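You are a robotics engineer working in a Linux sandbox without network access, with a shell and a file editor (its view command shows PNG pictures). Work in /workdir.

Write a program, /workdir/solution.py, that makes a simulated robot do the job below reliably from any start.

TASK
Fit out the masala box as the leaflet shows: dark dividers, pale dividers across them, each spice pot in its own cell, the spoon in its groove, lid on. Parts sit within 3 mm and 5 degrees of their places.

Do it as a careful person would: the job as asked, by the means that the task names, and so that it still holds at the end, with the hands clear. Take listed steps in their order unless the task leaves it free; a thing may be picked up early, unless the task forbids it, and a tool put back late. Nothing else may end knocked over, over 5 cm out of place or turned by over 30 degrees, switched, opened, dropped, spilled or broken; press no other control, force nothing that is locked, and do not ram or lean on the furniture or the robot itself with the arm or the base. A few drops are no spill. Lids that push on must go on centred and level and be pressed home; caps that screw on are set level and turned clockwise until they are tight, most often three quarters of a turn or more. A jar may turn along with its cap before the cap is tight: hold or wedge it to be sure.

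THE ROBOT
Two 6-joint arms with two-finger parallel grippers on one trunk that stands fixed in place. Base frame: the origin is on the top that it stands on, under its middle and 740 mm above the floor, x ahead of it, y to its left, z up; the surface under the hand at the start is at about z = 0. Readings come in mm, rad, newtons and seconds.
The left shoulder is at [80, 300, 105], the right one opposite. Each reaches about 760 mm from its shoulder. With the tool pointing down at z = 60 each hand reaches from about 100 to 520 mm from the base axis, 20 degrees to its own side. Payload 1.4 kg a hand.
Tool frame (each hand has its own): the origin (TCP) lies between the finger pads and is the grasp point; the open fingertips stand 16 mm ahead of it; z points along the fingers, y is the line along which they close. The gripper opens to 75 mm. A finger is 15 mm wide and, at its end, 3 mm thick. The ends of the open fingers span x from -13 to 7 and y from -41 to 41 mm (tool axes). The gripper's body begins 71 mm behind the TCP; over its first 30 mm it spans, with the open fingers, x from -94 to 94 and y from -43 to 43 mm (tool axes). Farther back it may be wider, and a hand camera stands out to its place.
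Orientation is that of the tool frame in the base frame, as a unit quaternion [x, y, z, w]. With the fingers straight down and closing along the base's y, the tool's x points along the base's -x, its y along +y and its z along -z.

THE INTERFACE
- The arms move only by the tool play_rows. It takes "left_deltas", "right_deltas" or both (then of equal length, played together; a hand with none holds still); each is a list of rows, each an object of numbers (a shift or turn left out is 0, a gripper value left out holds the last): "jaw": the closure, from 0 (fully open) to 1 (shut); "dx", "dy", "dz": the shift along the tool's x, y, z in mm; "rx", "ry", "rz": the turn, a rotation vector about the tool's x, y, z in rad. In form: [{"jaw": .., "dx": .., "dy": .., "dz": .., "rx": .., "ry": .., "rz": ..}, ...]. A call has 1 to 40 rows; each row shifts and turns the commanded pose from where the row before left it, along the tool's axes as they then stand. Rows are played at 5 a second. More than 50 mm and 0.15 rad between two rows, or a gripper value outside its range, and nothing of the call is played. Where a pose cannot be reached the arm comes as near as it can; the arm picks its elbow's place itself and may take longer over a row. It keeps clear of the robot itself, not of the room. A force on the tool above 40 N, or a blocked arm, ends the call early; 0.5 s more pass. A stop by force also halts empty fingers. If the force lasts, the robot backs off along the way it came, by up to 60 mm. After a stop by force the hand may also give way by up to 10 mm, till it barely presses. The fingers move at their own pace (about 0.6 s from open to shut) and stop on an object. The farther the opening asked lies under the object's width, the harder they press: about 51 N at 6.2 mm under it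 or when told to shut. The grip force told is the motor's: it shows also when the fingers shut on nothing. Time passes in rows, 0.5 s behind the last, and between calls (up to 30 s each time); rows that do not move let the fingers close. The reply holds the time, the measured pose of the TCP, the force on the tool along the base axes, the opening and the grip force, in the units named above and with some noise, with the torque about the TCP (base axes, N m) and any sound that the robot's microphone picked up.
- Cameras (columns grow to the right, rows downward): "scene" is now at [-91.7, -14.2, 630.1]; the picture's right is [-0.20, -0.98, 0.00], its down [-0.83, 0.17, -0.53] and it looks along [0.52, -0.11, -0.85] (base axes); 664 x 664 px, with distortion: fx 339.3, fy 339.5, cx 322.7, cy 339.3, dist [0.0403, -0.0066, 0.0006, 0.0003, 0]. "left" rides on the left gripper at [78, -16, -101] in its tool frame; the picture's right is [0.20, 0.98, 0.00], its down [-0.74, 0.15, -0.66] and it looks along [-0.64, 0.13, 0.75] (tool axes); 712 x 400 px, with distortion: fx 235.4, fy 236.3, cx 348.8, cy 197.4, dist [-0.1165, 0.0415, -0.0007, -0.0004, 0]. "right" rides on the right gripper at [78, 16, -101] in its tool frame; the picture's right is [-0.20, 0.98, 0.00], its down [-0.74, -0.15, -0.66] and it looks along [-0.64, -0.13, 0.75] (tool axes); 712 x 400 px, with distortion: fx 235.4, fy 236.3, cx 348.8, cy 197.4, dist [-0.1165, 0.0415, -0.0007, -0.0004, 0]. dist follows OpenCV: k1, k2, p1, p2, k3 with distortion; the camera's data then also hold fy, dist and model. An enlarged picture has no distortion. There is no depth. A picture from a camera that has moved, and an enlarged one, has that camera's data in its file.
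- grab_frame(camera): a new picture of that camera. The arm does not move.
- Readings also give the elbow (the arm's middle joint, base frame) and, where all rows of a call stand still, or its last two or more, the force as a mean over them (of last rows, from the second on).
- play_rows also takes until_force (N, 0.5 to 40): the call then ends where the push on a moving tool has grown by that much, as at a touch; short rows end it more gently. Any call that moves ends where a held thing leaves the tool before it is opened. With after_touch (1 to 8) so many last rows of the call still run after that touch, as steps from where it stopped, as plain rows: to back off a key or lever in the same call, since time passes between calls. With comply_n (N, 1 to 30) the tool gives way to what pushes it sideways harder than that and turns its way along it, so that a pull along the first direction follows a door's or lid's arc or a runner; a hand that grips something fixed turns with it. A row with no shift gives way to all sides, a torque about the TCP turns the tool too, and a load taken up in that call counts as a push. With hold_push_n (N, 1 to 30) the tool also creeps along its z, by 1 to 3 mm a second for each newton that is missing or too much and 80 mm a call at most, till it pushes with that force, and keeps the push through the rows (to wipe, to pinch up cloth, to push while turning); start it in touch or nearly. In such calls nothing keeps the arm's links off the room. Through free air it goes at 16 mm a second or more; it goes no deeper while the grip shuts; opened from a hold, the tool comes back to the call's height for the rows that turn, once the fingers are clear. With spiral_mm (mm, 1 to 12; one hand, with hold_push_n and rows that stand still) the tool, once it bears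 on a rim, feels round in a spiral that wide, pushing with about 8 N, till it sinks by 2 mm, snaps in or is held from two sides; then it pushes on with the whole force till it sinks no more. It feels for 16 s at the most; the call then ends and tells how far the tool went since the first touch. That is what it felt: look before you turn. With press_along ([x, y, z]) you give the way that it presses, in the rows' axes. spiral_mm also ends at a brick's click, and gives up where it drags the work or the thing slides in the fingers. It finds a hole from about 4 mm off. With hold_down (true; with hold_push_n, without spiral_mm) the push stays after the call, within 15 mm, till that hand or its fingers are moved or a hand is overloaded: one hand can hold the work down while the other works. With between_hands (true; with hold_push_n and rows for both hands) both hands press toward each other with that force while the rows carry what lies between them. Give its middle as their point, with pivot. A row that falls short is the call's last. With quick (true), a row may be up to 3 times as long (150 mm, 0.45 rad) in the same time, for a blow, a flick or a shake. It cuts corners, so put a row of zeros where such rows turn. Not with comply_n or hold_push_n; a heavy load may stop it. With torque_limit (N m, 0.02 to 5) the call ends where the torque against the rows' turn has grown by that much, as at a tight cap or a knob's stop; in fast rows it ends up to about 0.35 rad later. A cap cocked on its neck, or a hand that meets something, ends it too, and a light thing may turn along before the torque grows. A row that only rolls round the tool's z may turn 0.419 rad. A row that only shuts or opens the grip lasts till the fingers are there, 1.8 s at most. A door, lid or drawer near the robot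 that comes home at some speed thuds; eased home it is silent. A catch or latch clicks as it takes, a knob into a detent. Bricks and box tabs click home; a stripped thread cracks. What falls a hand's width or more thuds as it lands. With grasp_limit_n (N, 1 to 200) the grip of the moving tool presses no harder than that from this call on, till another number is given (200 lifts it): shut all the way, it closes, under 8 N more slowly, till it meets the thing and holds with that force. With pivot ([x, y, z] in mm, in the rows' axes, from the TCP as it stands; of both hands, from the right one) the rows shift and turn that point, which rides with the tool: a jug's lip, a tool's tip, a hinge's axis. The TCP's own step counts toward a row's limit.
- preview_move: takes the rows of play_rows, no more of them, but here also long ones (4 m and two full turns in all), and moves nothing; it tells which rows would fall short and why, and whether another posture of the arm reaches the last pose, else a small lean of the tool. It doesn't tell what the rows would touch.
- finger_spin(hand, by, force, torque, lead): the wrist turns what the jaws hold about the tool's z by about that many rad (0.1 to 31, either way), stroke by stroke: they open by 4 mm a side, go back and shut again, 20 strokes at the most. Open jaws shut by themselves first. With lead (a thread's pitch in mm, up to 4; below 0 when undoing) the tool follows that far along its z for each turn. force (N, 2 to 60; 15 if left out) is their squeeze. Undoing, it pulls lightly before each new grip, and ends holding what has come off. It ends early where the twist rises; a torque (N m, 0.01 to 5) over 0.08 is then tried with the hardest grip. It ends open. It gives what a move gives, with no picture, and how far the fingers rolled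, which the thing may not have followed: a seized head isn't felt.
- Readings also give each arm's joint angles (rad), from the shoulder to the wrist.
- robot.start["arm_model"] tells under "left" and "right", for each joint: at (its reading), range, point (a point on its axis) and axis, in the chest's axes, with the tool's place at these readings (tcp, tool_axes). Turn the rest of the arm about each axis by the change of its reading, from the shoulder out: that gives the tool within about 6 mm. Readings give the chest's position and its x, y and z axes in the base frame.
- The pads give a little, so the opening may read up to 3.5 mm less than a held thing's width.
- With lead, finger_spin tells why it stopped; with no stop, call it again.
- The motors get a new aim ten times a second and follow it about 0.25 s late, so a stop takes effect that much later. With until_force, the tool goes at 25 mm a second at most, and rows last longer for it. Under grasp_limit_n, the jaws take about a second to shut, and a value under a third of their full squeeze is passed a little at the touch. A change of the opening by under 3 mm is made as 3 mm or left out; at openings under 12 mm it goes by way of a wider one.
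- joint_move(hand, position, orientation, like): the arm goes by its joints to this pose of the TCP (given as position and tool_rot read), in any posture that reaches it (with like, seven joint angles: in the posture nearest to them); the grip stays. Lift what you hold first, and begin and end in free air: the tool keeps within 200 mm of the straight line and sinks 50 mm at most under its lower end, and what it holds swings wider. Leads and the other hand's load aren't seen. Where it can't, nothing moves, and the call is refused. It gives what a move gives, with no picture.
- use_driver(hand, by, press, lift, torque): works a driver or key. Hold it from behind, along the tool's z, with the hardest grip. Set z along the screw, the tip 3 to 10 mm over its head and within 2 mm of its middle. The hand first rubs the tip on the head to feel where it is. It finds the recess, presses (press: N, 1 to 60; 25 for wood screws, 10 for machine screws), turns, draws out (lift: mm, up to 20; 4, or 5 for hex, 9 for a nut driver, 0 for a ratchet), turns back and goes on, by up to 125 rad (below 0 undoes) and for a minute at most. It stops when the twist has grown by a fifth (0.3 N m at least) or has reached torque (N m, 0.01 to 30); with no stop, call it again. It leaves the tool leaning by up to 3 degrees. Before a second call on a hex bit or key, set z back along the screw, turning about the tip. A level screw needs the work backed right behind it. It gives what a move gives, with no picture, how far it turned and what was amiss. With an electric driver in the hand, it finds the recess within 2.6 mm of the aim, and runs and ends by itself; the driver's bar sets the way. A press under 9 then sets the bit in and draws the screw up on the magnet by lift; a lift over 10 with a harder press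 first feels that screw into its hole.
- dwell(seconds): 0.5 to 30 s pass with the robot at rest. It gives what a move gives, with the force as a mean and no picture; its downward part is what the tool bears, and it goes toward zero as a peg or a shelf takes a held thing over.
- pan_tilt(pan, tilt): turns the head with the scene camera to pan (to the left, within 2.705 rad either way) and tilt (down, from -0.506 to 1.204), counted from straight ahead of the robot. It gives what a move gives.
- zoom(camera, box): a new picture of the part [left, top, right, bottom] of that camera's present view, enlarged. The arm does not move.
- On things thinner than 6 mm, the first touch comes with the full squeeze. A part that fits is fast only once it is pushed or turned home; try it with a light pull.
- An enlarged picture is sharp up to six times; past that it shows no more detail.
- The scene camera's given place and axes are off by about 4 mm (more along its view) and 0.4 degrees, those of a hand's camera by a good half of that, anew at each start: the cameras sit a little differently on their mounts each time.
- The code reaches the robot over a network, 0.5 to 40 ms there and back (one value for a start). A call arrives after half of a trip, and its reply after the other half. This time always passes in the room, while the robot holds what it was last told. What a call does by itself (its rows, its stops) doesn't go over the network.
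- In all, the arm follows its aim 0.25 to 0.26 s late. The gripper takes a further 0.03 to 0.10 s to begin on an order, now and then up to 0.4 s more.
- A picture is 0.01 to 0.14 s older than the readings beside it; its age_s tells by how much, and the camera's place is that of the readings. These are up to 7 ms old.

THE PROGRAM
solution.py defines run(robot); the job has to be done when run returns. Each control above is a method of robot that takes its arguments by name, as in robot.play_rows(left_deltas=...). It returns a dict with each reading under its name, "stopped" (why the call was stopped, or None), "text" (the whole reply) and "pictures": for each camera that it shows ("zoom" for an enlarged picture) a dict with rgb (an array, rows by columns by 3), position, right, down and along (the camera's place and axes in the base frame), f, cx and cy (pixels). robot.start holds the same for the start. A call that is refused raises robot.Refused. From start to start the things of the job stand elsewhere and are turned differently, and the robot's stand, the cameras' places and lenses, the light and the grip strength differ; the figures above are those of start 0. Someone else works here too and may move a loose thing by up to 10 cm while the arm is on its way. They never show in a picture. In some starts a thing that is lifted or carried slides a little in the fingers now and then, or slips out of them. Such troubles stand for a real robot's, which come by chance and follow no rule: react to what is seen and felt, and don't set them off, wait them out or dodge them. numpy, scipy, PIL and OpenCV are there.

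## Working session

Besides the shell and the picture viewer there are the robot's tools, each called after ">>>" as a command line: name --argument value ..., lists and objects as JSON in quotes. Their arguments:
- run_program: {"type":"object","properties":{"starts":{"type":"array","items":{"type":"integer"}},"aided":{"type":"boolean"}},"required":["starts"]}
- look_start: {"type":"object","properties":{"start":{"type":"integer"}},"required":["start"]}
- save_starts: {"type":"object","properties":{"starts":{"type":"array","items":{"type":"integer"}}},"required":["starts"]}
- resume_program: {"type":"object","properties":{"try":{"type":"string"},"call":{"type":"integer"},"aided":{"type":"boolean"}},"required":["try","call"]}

Start 0 reads:
clock: 0.0
left_position: [398.5, 296.3, 111.4]
left_tool_rot: [-0.001, 1.0, -0.003, -0.007]
left_ft_force: [-0.9, -0.6, -0.6]
left_ft_torque: [-0.03, 0.01, 0.0]
left_opening: 75.0
left_grasp_force: 0.0
left_joint angles: [0.007, 0.445, 0.0, 1.333, 1.377, 1.566, 0.009]
left_elbow: [193.9, 299.1, 343.0]
right_position: [398.6, -297.1, 118.9]
right_tool_rot: [0.002, 1.0, 0.002, -0.016]
right_ft_force: [0.3, 1.1, -1.0]
right_ft_torque: [0.02, -0.04, 0.04]
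right_opening: 75.0
right_grasp_force: 0.1
right_joint angles: [0.005, 0.466, 0.0, 1.279, 1.428, 1.567, 0.01]
right_elbow: [197.9, -298.9, 340.9]
chest position: [-0.0, 0.1, 105.1]
chest axes: [[1.0, 0.0, 0.0], [0.0, 1.0, 0.0], [0.0, 0.0, 1.0]]
head pan, tilt: [-0.204, 1.009]
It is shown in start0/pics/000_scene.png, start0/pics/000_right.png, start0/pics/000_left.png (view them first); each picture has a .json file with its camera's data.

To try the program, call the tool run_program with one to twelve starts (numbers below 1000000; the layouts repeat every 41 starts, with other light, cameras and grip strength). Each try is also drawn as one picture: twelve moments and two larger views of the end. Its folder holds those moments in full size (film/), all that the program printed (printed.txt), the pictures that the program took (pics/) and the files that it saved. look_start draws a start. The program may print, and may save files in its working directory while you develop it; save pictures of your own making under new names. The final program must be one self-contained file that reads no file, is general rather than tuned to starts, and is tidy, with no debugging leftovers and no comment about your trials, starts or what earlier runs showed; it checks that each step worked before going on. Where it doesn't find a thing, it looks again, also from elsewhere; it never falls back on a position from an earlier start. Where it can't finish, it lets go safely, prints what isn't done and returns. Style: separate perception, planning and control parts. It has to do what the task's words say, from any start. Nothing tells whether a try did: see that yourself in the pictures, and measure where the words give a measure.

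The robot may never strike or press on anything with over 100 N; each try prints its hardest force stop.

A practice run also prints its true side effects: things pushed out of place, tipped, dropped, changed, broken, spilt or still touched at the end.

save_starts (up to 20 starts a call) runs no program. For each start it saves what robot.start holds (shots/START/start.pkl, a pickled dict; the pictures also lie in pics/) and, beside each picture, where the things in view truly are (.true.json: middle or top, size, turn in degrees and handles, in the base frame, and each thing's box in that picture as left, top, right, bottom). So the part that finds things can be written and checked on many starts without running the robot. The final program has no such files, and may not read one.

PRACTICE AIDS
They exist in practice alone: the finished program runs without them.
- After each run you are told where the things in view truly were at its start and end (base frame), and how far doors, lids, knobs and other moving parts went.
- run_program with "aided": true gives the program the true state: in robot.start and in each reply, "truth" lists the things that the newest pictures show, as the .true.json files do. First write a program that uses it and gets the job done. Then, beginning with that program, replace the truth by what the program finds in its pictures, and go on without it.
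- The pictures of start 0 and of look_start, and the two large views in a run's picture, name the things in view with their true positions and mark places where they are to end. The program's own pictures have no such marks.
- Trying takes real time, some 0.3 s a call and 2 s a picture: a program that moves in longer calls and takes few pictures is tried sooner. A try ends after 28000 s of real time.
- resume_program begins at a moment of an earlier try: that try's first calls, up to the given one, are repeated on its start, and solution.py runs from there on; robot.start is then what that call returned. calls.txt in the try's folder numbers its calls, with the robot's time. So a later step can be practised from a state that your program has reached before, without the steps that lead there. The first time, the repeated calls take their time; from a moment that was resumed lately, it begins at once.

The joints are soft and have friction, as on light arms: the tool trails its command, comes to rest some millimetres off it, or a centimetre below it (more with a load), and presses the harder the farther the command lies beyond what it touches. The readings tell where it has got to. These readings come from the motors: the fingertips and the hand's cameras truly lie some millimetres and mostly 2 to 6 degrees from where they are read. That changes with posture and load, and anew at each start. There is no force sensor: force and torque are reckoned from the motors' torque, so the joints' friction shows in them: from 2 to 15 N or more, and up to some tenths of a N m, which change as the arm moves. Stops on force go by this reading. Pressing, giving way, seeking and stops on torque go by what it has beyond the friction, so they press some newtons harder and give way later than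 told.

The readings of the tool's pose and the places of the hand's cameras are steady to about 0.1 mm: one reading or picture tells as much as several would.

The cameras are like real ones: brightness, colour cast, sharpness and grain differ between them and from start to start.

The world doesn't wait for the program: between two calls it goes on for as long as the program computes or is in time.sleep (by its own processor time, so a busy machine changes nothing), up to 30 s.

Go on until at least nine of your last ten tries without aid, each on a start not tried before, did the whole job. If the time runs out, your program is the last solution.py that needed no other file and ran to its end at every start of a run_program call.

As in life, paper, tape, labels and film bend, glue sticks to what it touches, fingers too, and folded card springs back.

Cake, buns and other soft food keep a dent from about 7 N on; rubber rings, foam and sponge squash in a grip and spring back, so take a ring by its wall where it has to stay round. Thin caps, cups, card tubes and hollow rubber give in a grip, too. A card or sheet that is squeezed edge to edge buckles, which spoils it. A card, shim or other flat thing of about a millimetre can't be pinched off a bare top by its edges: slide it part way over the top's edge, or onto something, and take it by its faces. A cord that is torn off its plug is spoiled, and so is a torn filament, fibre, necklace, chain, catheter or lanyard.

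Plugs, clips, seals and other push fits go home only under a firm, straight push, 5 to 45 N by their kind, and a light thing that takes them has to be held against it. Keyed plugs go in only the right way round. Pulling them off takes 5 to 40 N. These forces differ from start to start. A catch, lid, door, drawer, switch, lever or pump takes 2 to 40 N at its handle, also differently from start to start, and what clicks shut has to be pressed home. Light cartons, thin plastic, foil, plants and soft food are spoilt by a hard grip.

```bash
cd /workdir; ls -laR . | head -50; cat start0/pics/*.json; nproc; free -g; python3 -c "import cv2,scipy,numpy;print(cv2.__version__,scipy.__version__,numpy.__version__)"; pip list 2>/dev/null
```

```text
.:
total 16
drwxr-xr-x  4 agent agent 4096 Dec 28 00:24 .
drwxr-xr-x 22 root  root  4096 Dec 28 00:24 ..
drwxr-xr-x  2 agent agent 4096 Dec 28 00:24 pics
drwxr-xr-x  3 agent agent 4096 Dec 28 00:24 start0

./pics:
total 8
drwxr-xr-x 2 agent agent 4096 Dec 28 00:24 .
drwxr-xr-x 4 agent agent 4096 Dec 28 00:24 ..

./start0:
total 12
drwxr-xr-x 3 agent agent 4096 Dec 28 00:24 .
drwxr-xr-x 4 agent agent 4096 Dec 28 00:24 ..
drwxr-xr-x 2 agent agent 4096 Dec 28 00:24 pics

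./start0/pics:
total 1268
drwxr-xr-x 2 agent agent   4096 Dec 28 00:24 .
drwxr-xr-x 3 agent agent   4096 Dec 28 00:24 ..
-rw-r--r-- 1 agent agent    273 Jan  1  1970 000_left.json
-rw-r--r-- 1 agent agent 348105 Jan  1  1970 000_left.png
-rw-r--r-- 1 agent agent    277 Jan  1  1970 000_right.json
-rw-r--r-- 1 agent agent 319917 Jan  1  1970 000_right.png
-rw-r--r-- 1 agent agent    273 Jan  1  1970 000_scene.json
-rw-r--r-- 1 agent agent 603113 Jan  1  1970 000_scene.png
{"position": [320.6, 280.8, 213.5], "right": [-0.204, 0.979, -0.004], "down": [0.7472, 0.1583, 0.6454], "along": [0.6325, 0.1286, -0.7638], "f": 235.4, "cx": 348.8, "cy": 197.4, "fy": 236.3, "dist": [-0.1165, 0.0415, -0.0007, -0.0004, 0], "model": "radial", "age_s": 0.025}{"position": [323.1, -280.8, 222.1], "right": [0.2067, 0.9784, -0.0047], "down": [0.7576, -0.1571, 0.6335], "along": [0.619, -0.1345, -0.7737], "f": 235.4, "cx": 348.8, "cy": 197.4, "fy": 236.3, "dist": [-0.1165, 0.0415, -0.0007, -0.0004, 0], "model": "radial", "age_s": 0.038}{"position": [-91.7, -14.2, 630.1], "right": [-0.2033, -0.9791, 0.0], "down": [-0.8286, 0.1721, -0.5328], "along": [0.5217, -0.1083, -0.8462], "f": 339.3, "cx": 322.7, "cy": 339.3, "fy": 339.5, "dist": [0.0403, -0.0066, 0.0006, 0.0003, 0], "model": "radial", "age_s": 0.04}2
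               total        used        free      shared  buff/cache   available
Mem:               3           0           3           0           0           3
Swap:              0           0           0
4.12.0 1.16.1 2.3.5
```

View /workdir/start0/pics/000_scene.png

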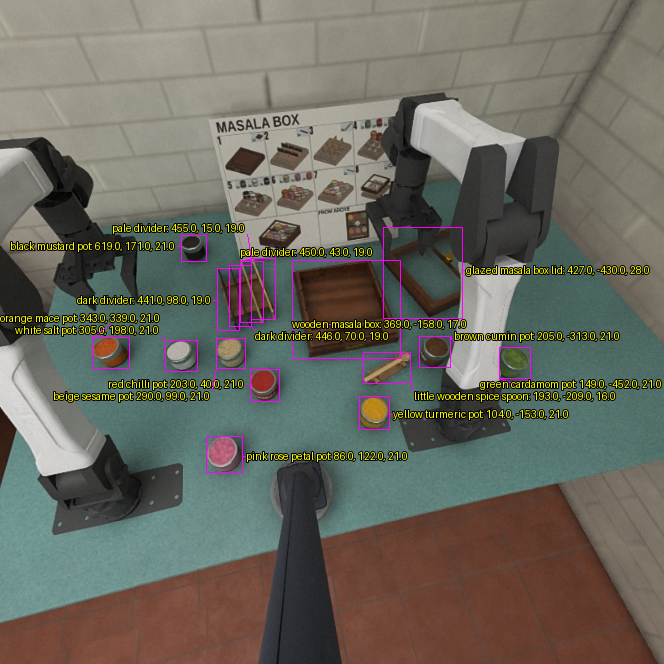

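View /workdir/start0/pics/000_right.png

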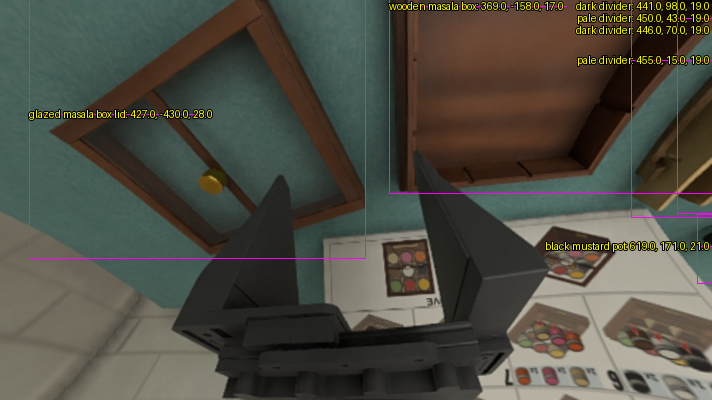

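View /workdir/start0/pics/000_left.png

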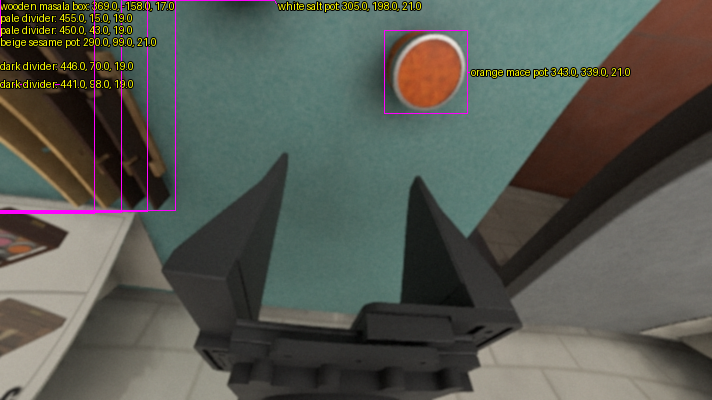

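>>> save_starts --starts '[0,1,2,3,4,5,6,7,8,9,10,11,12,13,14,15,16,17,18,19]'

```text
shots/0: start.pkl, pics/000_scene.true.json, pics/000_right.true.json, pics/000_left.true.json
shots/1: start.pkl, pics/000_scene.true.json, pics/000_right.true.json, pics/000_left.true.json
shots/2: start.pkl, pics/000_scene.true.json, pics/000_right.true.json, pics/000_left.true.json
shots/3: start.pkl, pics/000_scene.true.json, pics/000_right.true.json, pics/000_left.true.json
shots/4: start.pkl, pics/000_scene.true.json, pics/000_right.true.json, pics/000_left.true.json
shots/5: start.pkl, pics/000_scene.true.json, pics/000_right.true.json, pics/000_left.true.json
shots/6: start.pkl, pics/000_scene.true.json, pics/000_right.true.json, pics/000_left.true.json
shots/7: start.pkl, pics/000_scene.true.json, pics/000_right.true.json, pics/000_left.true.json
shots/8: start.pkl, pics/000_scene.true.json, pics/000_right.true.json, pics/000_left.true.json
shots/9: start.pkl, pics/000_scene.true.json, pics/000_right.true.json, pics/000_left.true.json
shots/10: start.pkl, pics/000_scene.true.json, pics/000_right.true.json, pics/000_left.true.json
shots/11: start.pkl, pics/000_scene.true.json, pics/000_right.true.json, pics/000_left.true.json
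shots/12: start.pkl, pics/000_scene.true.json, pics/000_right.true.json, pics/000_left.true.json
shots/13: start.pkl, pics/000_scene.true.json, pics/000_right.true.json, pics/000_left.true.json
shots/14: start.pkl, pics/000_scene.true.json, pics/000_right.true.json, pics/000_left.true.json
shots/15: start.pkl, pics/000_scene.true.json, pics/000_right.true.json, pics/000_left.true.json
shots/16: start.pkl, pics/000_scene.true.json, pics/000_right.true.json, pics/000_left.true.json
shots/17: start.pkl, pics/000_scene.true.json, pics/000_right.true.json, pics/000_left.true.json
shots/18: start.pkl, pics/000_scene.true.json, pics/000_right.true.json, pics/000_left.true.json
shots/19: start.pkl, pics/000_scene.true.json, pics/000_right.true.json, pics/000_left.true.json
```

>>> look_start --start 1

```text
clock: 0.0
left_position: [396.9, 296.3, 112.9]
left_tool_rot: [0.0, 1.0, -0.003, -0.01]
left_ft_force: [1.1, -0.2, -0.2]
left_ft_torque: [-0.03, 0.0, 0.02]
left_opening: 74.9
left_grasp_force: 0.1
left_joint angles: [0.007, 0.447, 0.0, 1.33, 1.388, 1.564, 0.007]
left_elbow: [194.0, 299.0, 343.1]
right_position: [399.0, -297.0, 119.1]
right_tool_rot: [0.002, 1.0, 0.002, -0.013]
right_ft_force: [0.1, 1.6, 0.7]
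right_ft_torque: [0.02, 0.0, 0.01]
right_opening: 74.9
right_grasp_force: 0.1
right_joint angles: [0.005, 0.463, 0.0, 1.281, 1.424, 1.567, 0.009]
right_elbow: [198.0, -299.1, 341.1]
chest position: [0.1, -0.1, 104.9]
chest axes: [[1.0, 0.0, 0.0], [0.0, 1.0, 0.0], [0.0, 0.0, 1.0]]
head pan, tilt: [-0.037, 0.955]
pictures: runs/002_start1/pics/000_scene.png, runs/002_start1/pics/000_right.png, runs/002_start1/pics/000_left.png
```

```bash
cd /workdir; ls -R shots/0 runs; cat shots/0/pics/000_scene.true.json; python3 -c "
import pickle
d=pickle.load(open('shots/0/start.pkl','rb'))
for k,v in d.items():
    if k=='pictures':
        for c,p in v.items(): print(c,{a:(b if a!='rgb' else b.shape) for a,b in p.items()})
    else: print(k,repr(v))
"
```

```text
runs:
002_start1

runs/002_start1:
pics

runs/002_start1/pics:
000_left.json
000_left.png
000_right.json
000_right.png
000_scene.json
000_scene.png

shots/0:
pics
start.pkl

shots/0/pics:
000_left.json
000_left.png
000_left.true.json
000_right.json
000_right.png
000_right.true.json
000_scene.json
000_scene.png
000_scene.true.json
{"time_s": 0.0, "things": [{"name": "wooden masala box", "centre": [369.0, -158.0, 17.0], "size": [196.0, 228.0, 34.0], "yaw": -91.0, "tilt": 0, "foot_top_z": [0.0, 34.0], "box": [292, 260, 400, 358]}, {"name": "dark divider", "centre": [441.0, 98.0, 19.0], "size": [175.0, 4.0, 26.0], "yaw": 9.0, "tilt": 0, "foot_top_z": [6.0, 32.0], "box": [217, 268, 239, 330]}, {"name": "pale divider", "centre": [450.0, 43.0, 19.0], "size": [175.0, 4.0, 26.0], "yaw": 9.0, "tilt": 0, "foot_top_z": [6.0, 32.0], "box": [240, 261, 263, 322]}, {"name": "dark divider", "centre": [446.0, 70.0, 19.0], "size": [175.0, 4.0, 26.0], "yaw": 9.0, "tilt": 0, "foot_top_z": [6.0, 32.0], "box": [229, 265, 251, 326]}, {"name": "pale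 divider", "centre": [455.0, 15.0, 19.0], "size": [175.0, 4.0, 26.0], "yaw": 9.0, "tilt": 0, "foot_top_z": [6.0, 32.0], "box": [251, 258, 275, 319]}, {"name": "yellow turmeric pot", "centre": [104.0, -153.0, 21.0], "size": [50.0, 50.0, 42.0], "yaw": 123.0, "tilt": 0, "foot_top_z": [0.0, 42.0], "box": [359, 396, 389, 429]}, {"name": "red chilli pot", "centre": [203.0, 40.0, 21.0], "size": [50.0, 50.0, 42.0], "yaw": -93.0, "tilt": 0, "foot_top_z": [0.0, 42.0], "box": [250, 369, 279, 401]}, {"name": "green cardamom pot", "centre": [149.0, -452.0, 21.0], "size": [50.0, 50.0, 42.0], "yaw": 129.0, "tilt": 0, "foot_top_z": [0.0, 42.0], "box": [499, 347, 530, 378]}, {"name": "black mustard pot", "centre": [619.0, 171.0, 21.0], "size": [50.0, 50.0, 42.0], "yaw": 142.0, "tilt": 0, "foot_top_z": [0.0, 42.0], "box": [181, 235, 206, 261]}, {"name": "white salt pot", "centre": [305.0, 198.0, 21.0], "size": [50.0, 50.0, 42.0], "yaw": 161.0, "tilt": 0, "foot_top_z": [0.0, 42.0], "box": [165, 340, 197, 371]}, {"name": "brown cumin pot", "centre": [205.0, -313.0, 21.0], "size": [50.0, 50.0, 42.0], "yaw": 161.0, "tilt": 0, "foot_top_z": [0.0, 42.0], "box": [419, 336, 450, 367]}, {"name": "orange mace pot", "centre": [343.0, 339.0, 21.0], "size": [50.0, 50.0, 42.0], "yaw": 31.0, "tilt": 0, "foot_top_z": [0.0, 42.0], "box": [92, 337, 129, 368]}, {"name": "pink rose petal pot", "centre": [86.0, 122.0, 21.0], "size": [50.0, 50.0, 42.0], "yaw": 58.0, "tilt": 0, "foot_top_z": [0.0, 42.0], "box": [206, 436, 242, 472]}, {"name": "beige sesame pot", "centre": [290.0, 99.0, 21.0], "size": [50.0, 50.0, 42.0], "yaw": 94.0, "tilt": 0, "foot_top_z": [0.0, 42.0], "box": [216, 338, 245, 368]}, {"name": "little wooden spice spoon", "centre": [193.0, -209.0, 16.0], "size": [112.0, 22.0, 7.0], "yaw": -70.0,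 "tilt": 0, "foot_top_z": [12.0, 19.0], "box": [363, 352, 410, 383]}, {"name": "glazed masala box lid", "centre": [427.0, -430.0, 28.0], "size": [196.0, 228.0, 56.0], "yaw": 15.0, "tilt": 0, "foot_top_z": [0.0, 56.0], "box": [383, 227, 462, 318]}]}stopped None
text 'clock: 0.0\nleft_position: [398.5, 296.3, 111.4]\nleft_tool_rot: [-0.001, 1.0, -0.003, -0.007]\nleft_ft_force: [-0.9, -0.6, -0.6]\nleft_ft_torque: [-0.03, 0.01, 0.0]\nleft_opening: 75.0\nleft_grasp_force: 0.0\nleft_joint angles: [0.007, 0.445, 0.0, 1.333, 1.377, 1.566, 0.009]\nleft_elbow: [193.9, 299.1, 343.0]\nright_position: [398.6, -297.1, 118.9]\nright_tool_rot: [0.002, 1.0, 0.002, -0.016]\nright_ft_force: [0.3, 1.1, -1.0]\nright_ft_torque: [0.02, -0.04, 0.04]\nright_opening: 75.0\nright_grasp_force: 0.1\nright_joint angles: [0.005, 0.466, 0.0, 1.279, 1.428, 1.567, 0.01]\nright_elbow: [197.9, -298.9, 340.9]\nchest position: [-0.0, 0.1, 105.1]\nchest axes: [[1.0, 0.0, 0.0], [0.0, 1.0, 0.0], [0.0, 0.0, 1.0]]\nhead pan, tilt: [-0.204, 1.009]'
clock 0.0
left_position [398.5, 296.3, 111.4]
left_tool_rot [-0.001, 1.0, -0.003, -0.007]
left_ft_force [-0.9, -0.6, -0.6]
left_ft_torque [-0.03, 0.01, 0.0]
left_opening 75.0
left_grasp_force 0.0
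left_joint angles [0.007, 0.445, 0.0, 1.333, 1.377, 1.566, 0.009]
left_elbow [193.9, 299.1, 343.0]
right_position [398.6, -297.1, 118.9]
right_tool_rot [0.002, 1.0, 0.002, -0.016]
right_ft_force [0.3, 1.1, -1.0]
right_ft_torque [0.02, -0.04, 0.04]
right_opening 75.0
right_grasp_force 0.1
right_joint angles [0.005, 0.466, 0.0, 1.279, 1.428, 1.567, 0.01]
right_elbow [197.9, -298.9, 340.9]
chest position [-0.0, 0.1, 105.1]
chest axes [[1.0, 0.0, 0.0], [0.0, 1.0, 0.0], [0.0, 0.0, 1.0]]
head pan, tilt [-0.204, 1.009]
scene {'position': array([-91.7, -14.2, 630.1]), 'right': array([-0.2033, -0.9791,  0.    ]), 'down': array([-0.8286,  0.1721, -0.5328]), 'along': array([ 0.5217, -0.1083, -0.8462]), 'f': 339.3, 'cx': 322.7, 'cy': 339.3, 'fy': 339.5, 'dist': array([ 0.0403, -0.0066,  0.0006,  0.0003,  0.    ]), 'model': 'radial', 'age_s': 0.04, 'rgb': (664, 664, 3)}
right {'position': array([ 323.1, -280.8,  222.1]), 'right': array([ 0.2067,  0.9784, -0.0047]), 'down': array([ 0.7576, -0.1571,  0.6335]), 'along': array([ 0.619 , -0.1345, -0.7737]), 'f': 235.4, 'cx': 348.8, 'cy': 197.4, 'fy': 236.3, 'dist': array([-0.1165,  0.0415, -0.0007, -0.0004,  0.    ]), 'model': 'radial', 'age_s': 0.038, 'rgb': (400, 712, 3)}
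left {'position': array([320.6, 280.8, 213.5]), 'right': array([-0.204,  0.979, -0.004]), 'down': array([0.7472, 0.1583, 0.6454]), 'along': array([ 0.6325,  0.1286, -0.7638]), 'f': 235.4, 'cx': 348.8, 'cy': 197.4, 'fy': 236.3, 'dist': array([-0.1165,  0.0415, -0.0007, -0.0004,  0.    ]), 'model': 'radial', 'age_s': 0.025, 'rgb': (400, 712, 3)}
arm_model {'left': {'at': [0.00681, 0.44593, 0.0, 1.33326, 1.37689, 1.56486, 0.00785], 'range': [[-2.58309, 3.01942], [-1.53589, 2.05949], [0.0, 0.0], [0.03491, 3.05433], [-1.53589, 1.53589], [0.03491, 3.10669], [-2.05949, 2.05949]], 'point': [[60.0, 300.0, -40.9], [80.0, 299.8, 0.0], [80.0, 299.8, 0.0], [193.8, 299.1, 238.2], [445.9, 297.3, 246.3], [484.4, 297.1, 171.7], [444.4, 297.1, 137.0]], 'axis': [[0.0, 0.0, -1.0], [0.0069, 1.0, 0.0], [0.0, 0.0, 0.0], [0.0069, 1.0, 0.0], [0.0069, 1.0, 0.0], [0.9999, -0.0069, -0.0144], [0.0144, 0.0058, 0.9999]], 'slides': [False, False, False, False, False, False, False], 'tcp': [398.5, 296.3, 6.6], 'tool_axes': [[-0.9999, -0.001, 0.0144], [-0.0011, 1.0, -0.0058], [-0.0144, -0.0058, -0.9999]]}, 'right': {'at': [0.00593, 0.4653, 0.0, 1.2795, 1.42838, 1.56731, 0.00995], 'range': [[-2.58309, 3.01942], [-1.53589, 2.05949], [0.0, 0.0], [0.03491, 3.05433], [-1.53589, 1.53589], [0.03491, 3.10669], [-2.05949, 2.05949]], 'point': [[60.0, -300.0, -40.9], [80.0, -299.9, 0.0], [80.0, -299.9, 0.0], [198.4, -299.2, 236.0], [450.1, -297.7, 252.7], [487.3, -297.5, 177.4], [446.7, -297.6, 143.4]], 'axis': [[0.0, 0.0, 1.0], [-0.0059, 1.0, 0.0], [0.0, 0.0, 0.0], [-0.0059, 1.0, 0.0], [-0.0059, 1.0, 0.0], [-0.9995, -0.0059, 0.0316], [-0.0317, 0.0033, -0.9995]], 'slides': [False, False, False, False, False, False, False], 'tcp': [398.5, -297.0, 13.9], 'tool_axes': [[-0.9995, 0.004, 0.0317], [0.0041, 1.0, 0.0032],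 [-0.0317, 0.0033, -0.9995]]}}
```

View /workdir/runs/002_start1/pics/000_scene.png

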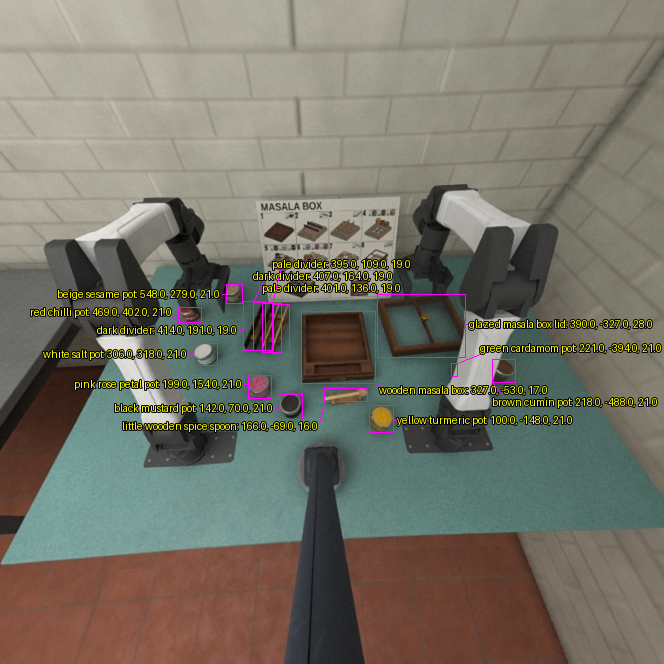

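>>> save_starts --starts '[20,21,22,23,24,25,26,27,28,29,30,31,32,33,34,35,36,37,38,39]'

```text
shots/20: start.pkl, pics/000_scene.true.json, pics/000_right.true.json, pics/000_left.true.json
shots/21: start.pkl, pics/000_scene.true.json, pics/000_right.true.json, pics/000_left.true.json
shots/22: start.pkl, pics/000_scene.true.json, pics/000_right.true.json, pics/000_left.true.json
shots/23: start.pkl, pics/000_scene.true.json, pics/000_right.true.json, pics/000_left.true.json
shots/24: start.pkl, pics/000_scene.true.json, pics/000_right.true.json, pics/000_left.true.json
shots/25: start.pkl, pics/000_scene.true.json, pics/000_right.true.json, pics/000_left.true.json
shots/26: start.pkl, pics/000_scene.true.json, pics/000_right.true.json, pics/000_left.true.json
shots/27: start.pkl, pics/000_scene.true.json, pics/000_right.true.json, pics/000_left.true.json
shots/28: start.pkl, pics/000_scene.true.json, pics/000_right.true.json, pics/000_left.true.json
shots/29: start.pkl, pics/000_scene.true.json, pics/000_right.true.json, pics/000_left.true.json
shots/30: start.pkl, pics/000_scene.true.json, pics/000_right.true.json, pics/000_left.true.json
shots/31: start.pkl, pics/000_scene.true.json, pics/000_right.true.json, pics/000_left.true.json
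shots/32: start.pkl, pics/000_scene.true.json, pics/000_right.true.json, pics/000_left.true.json
shots/33: start.pkl, pics/000_scene.true.json, pics/000_right.true.json, pics/000_left.true.json
shots/34: start.pkl, pics/000_scene.true.json, pics/000_right.true.json, pics/000_left.true.json
shots/35: start.pkl, pics/000_scene.true.json, pics/000_right.true.json, pics/000_left.true.json
shots/36: start.pkl, pics/000_scene.true.json, pics/000_right.true.json, pics/000_left.true.json
shots/37: start.pkl, pics/000_scene.true.json, pics/000_right.true.json, pics/000_left.true.json
shots/38: start.pkl, pics/000_scene.true.json, pics/000_right.true.json, pics/000_left.true.json
shots/39: start.pkl, pics/000_scene.true.json, pics/000_right.true.json, pics/000_left.true.json
```

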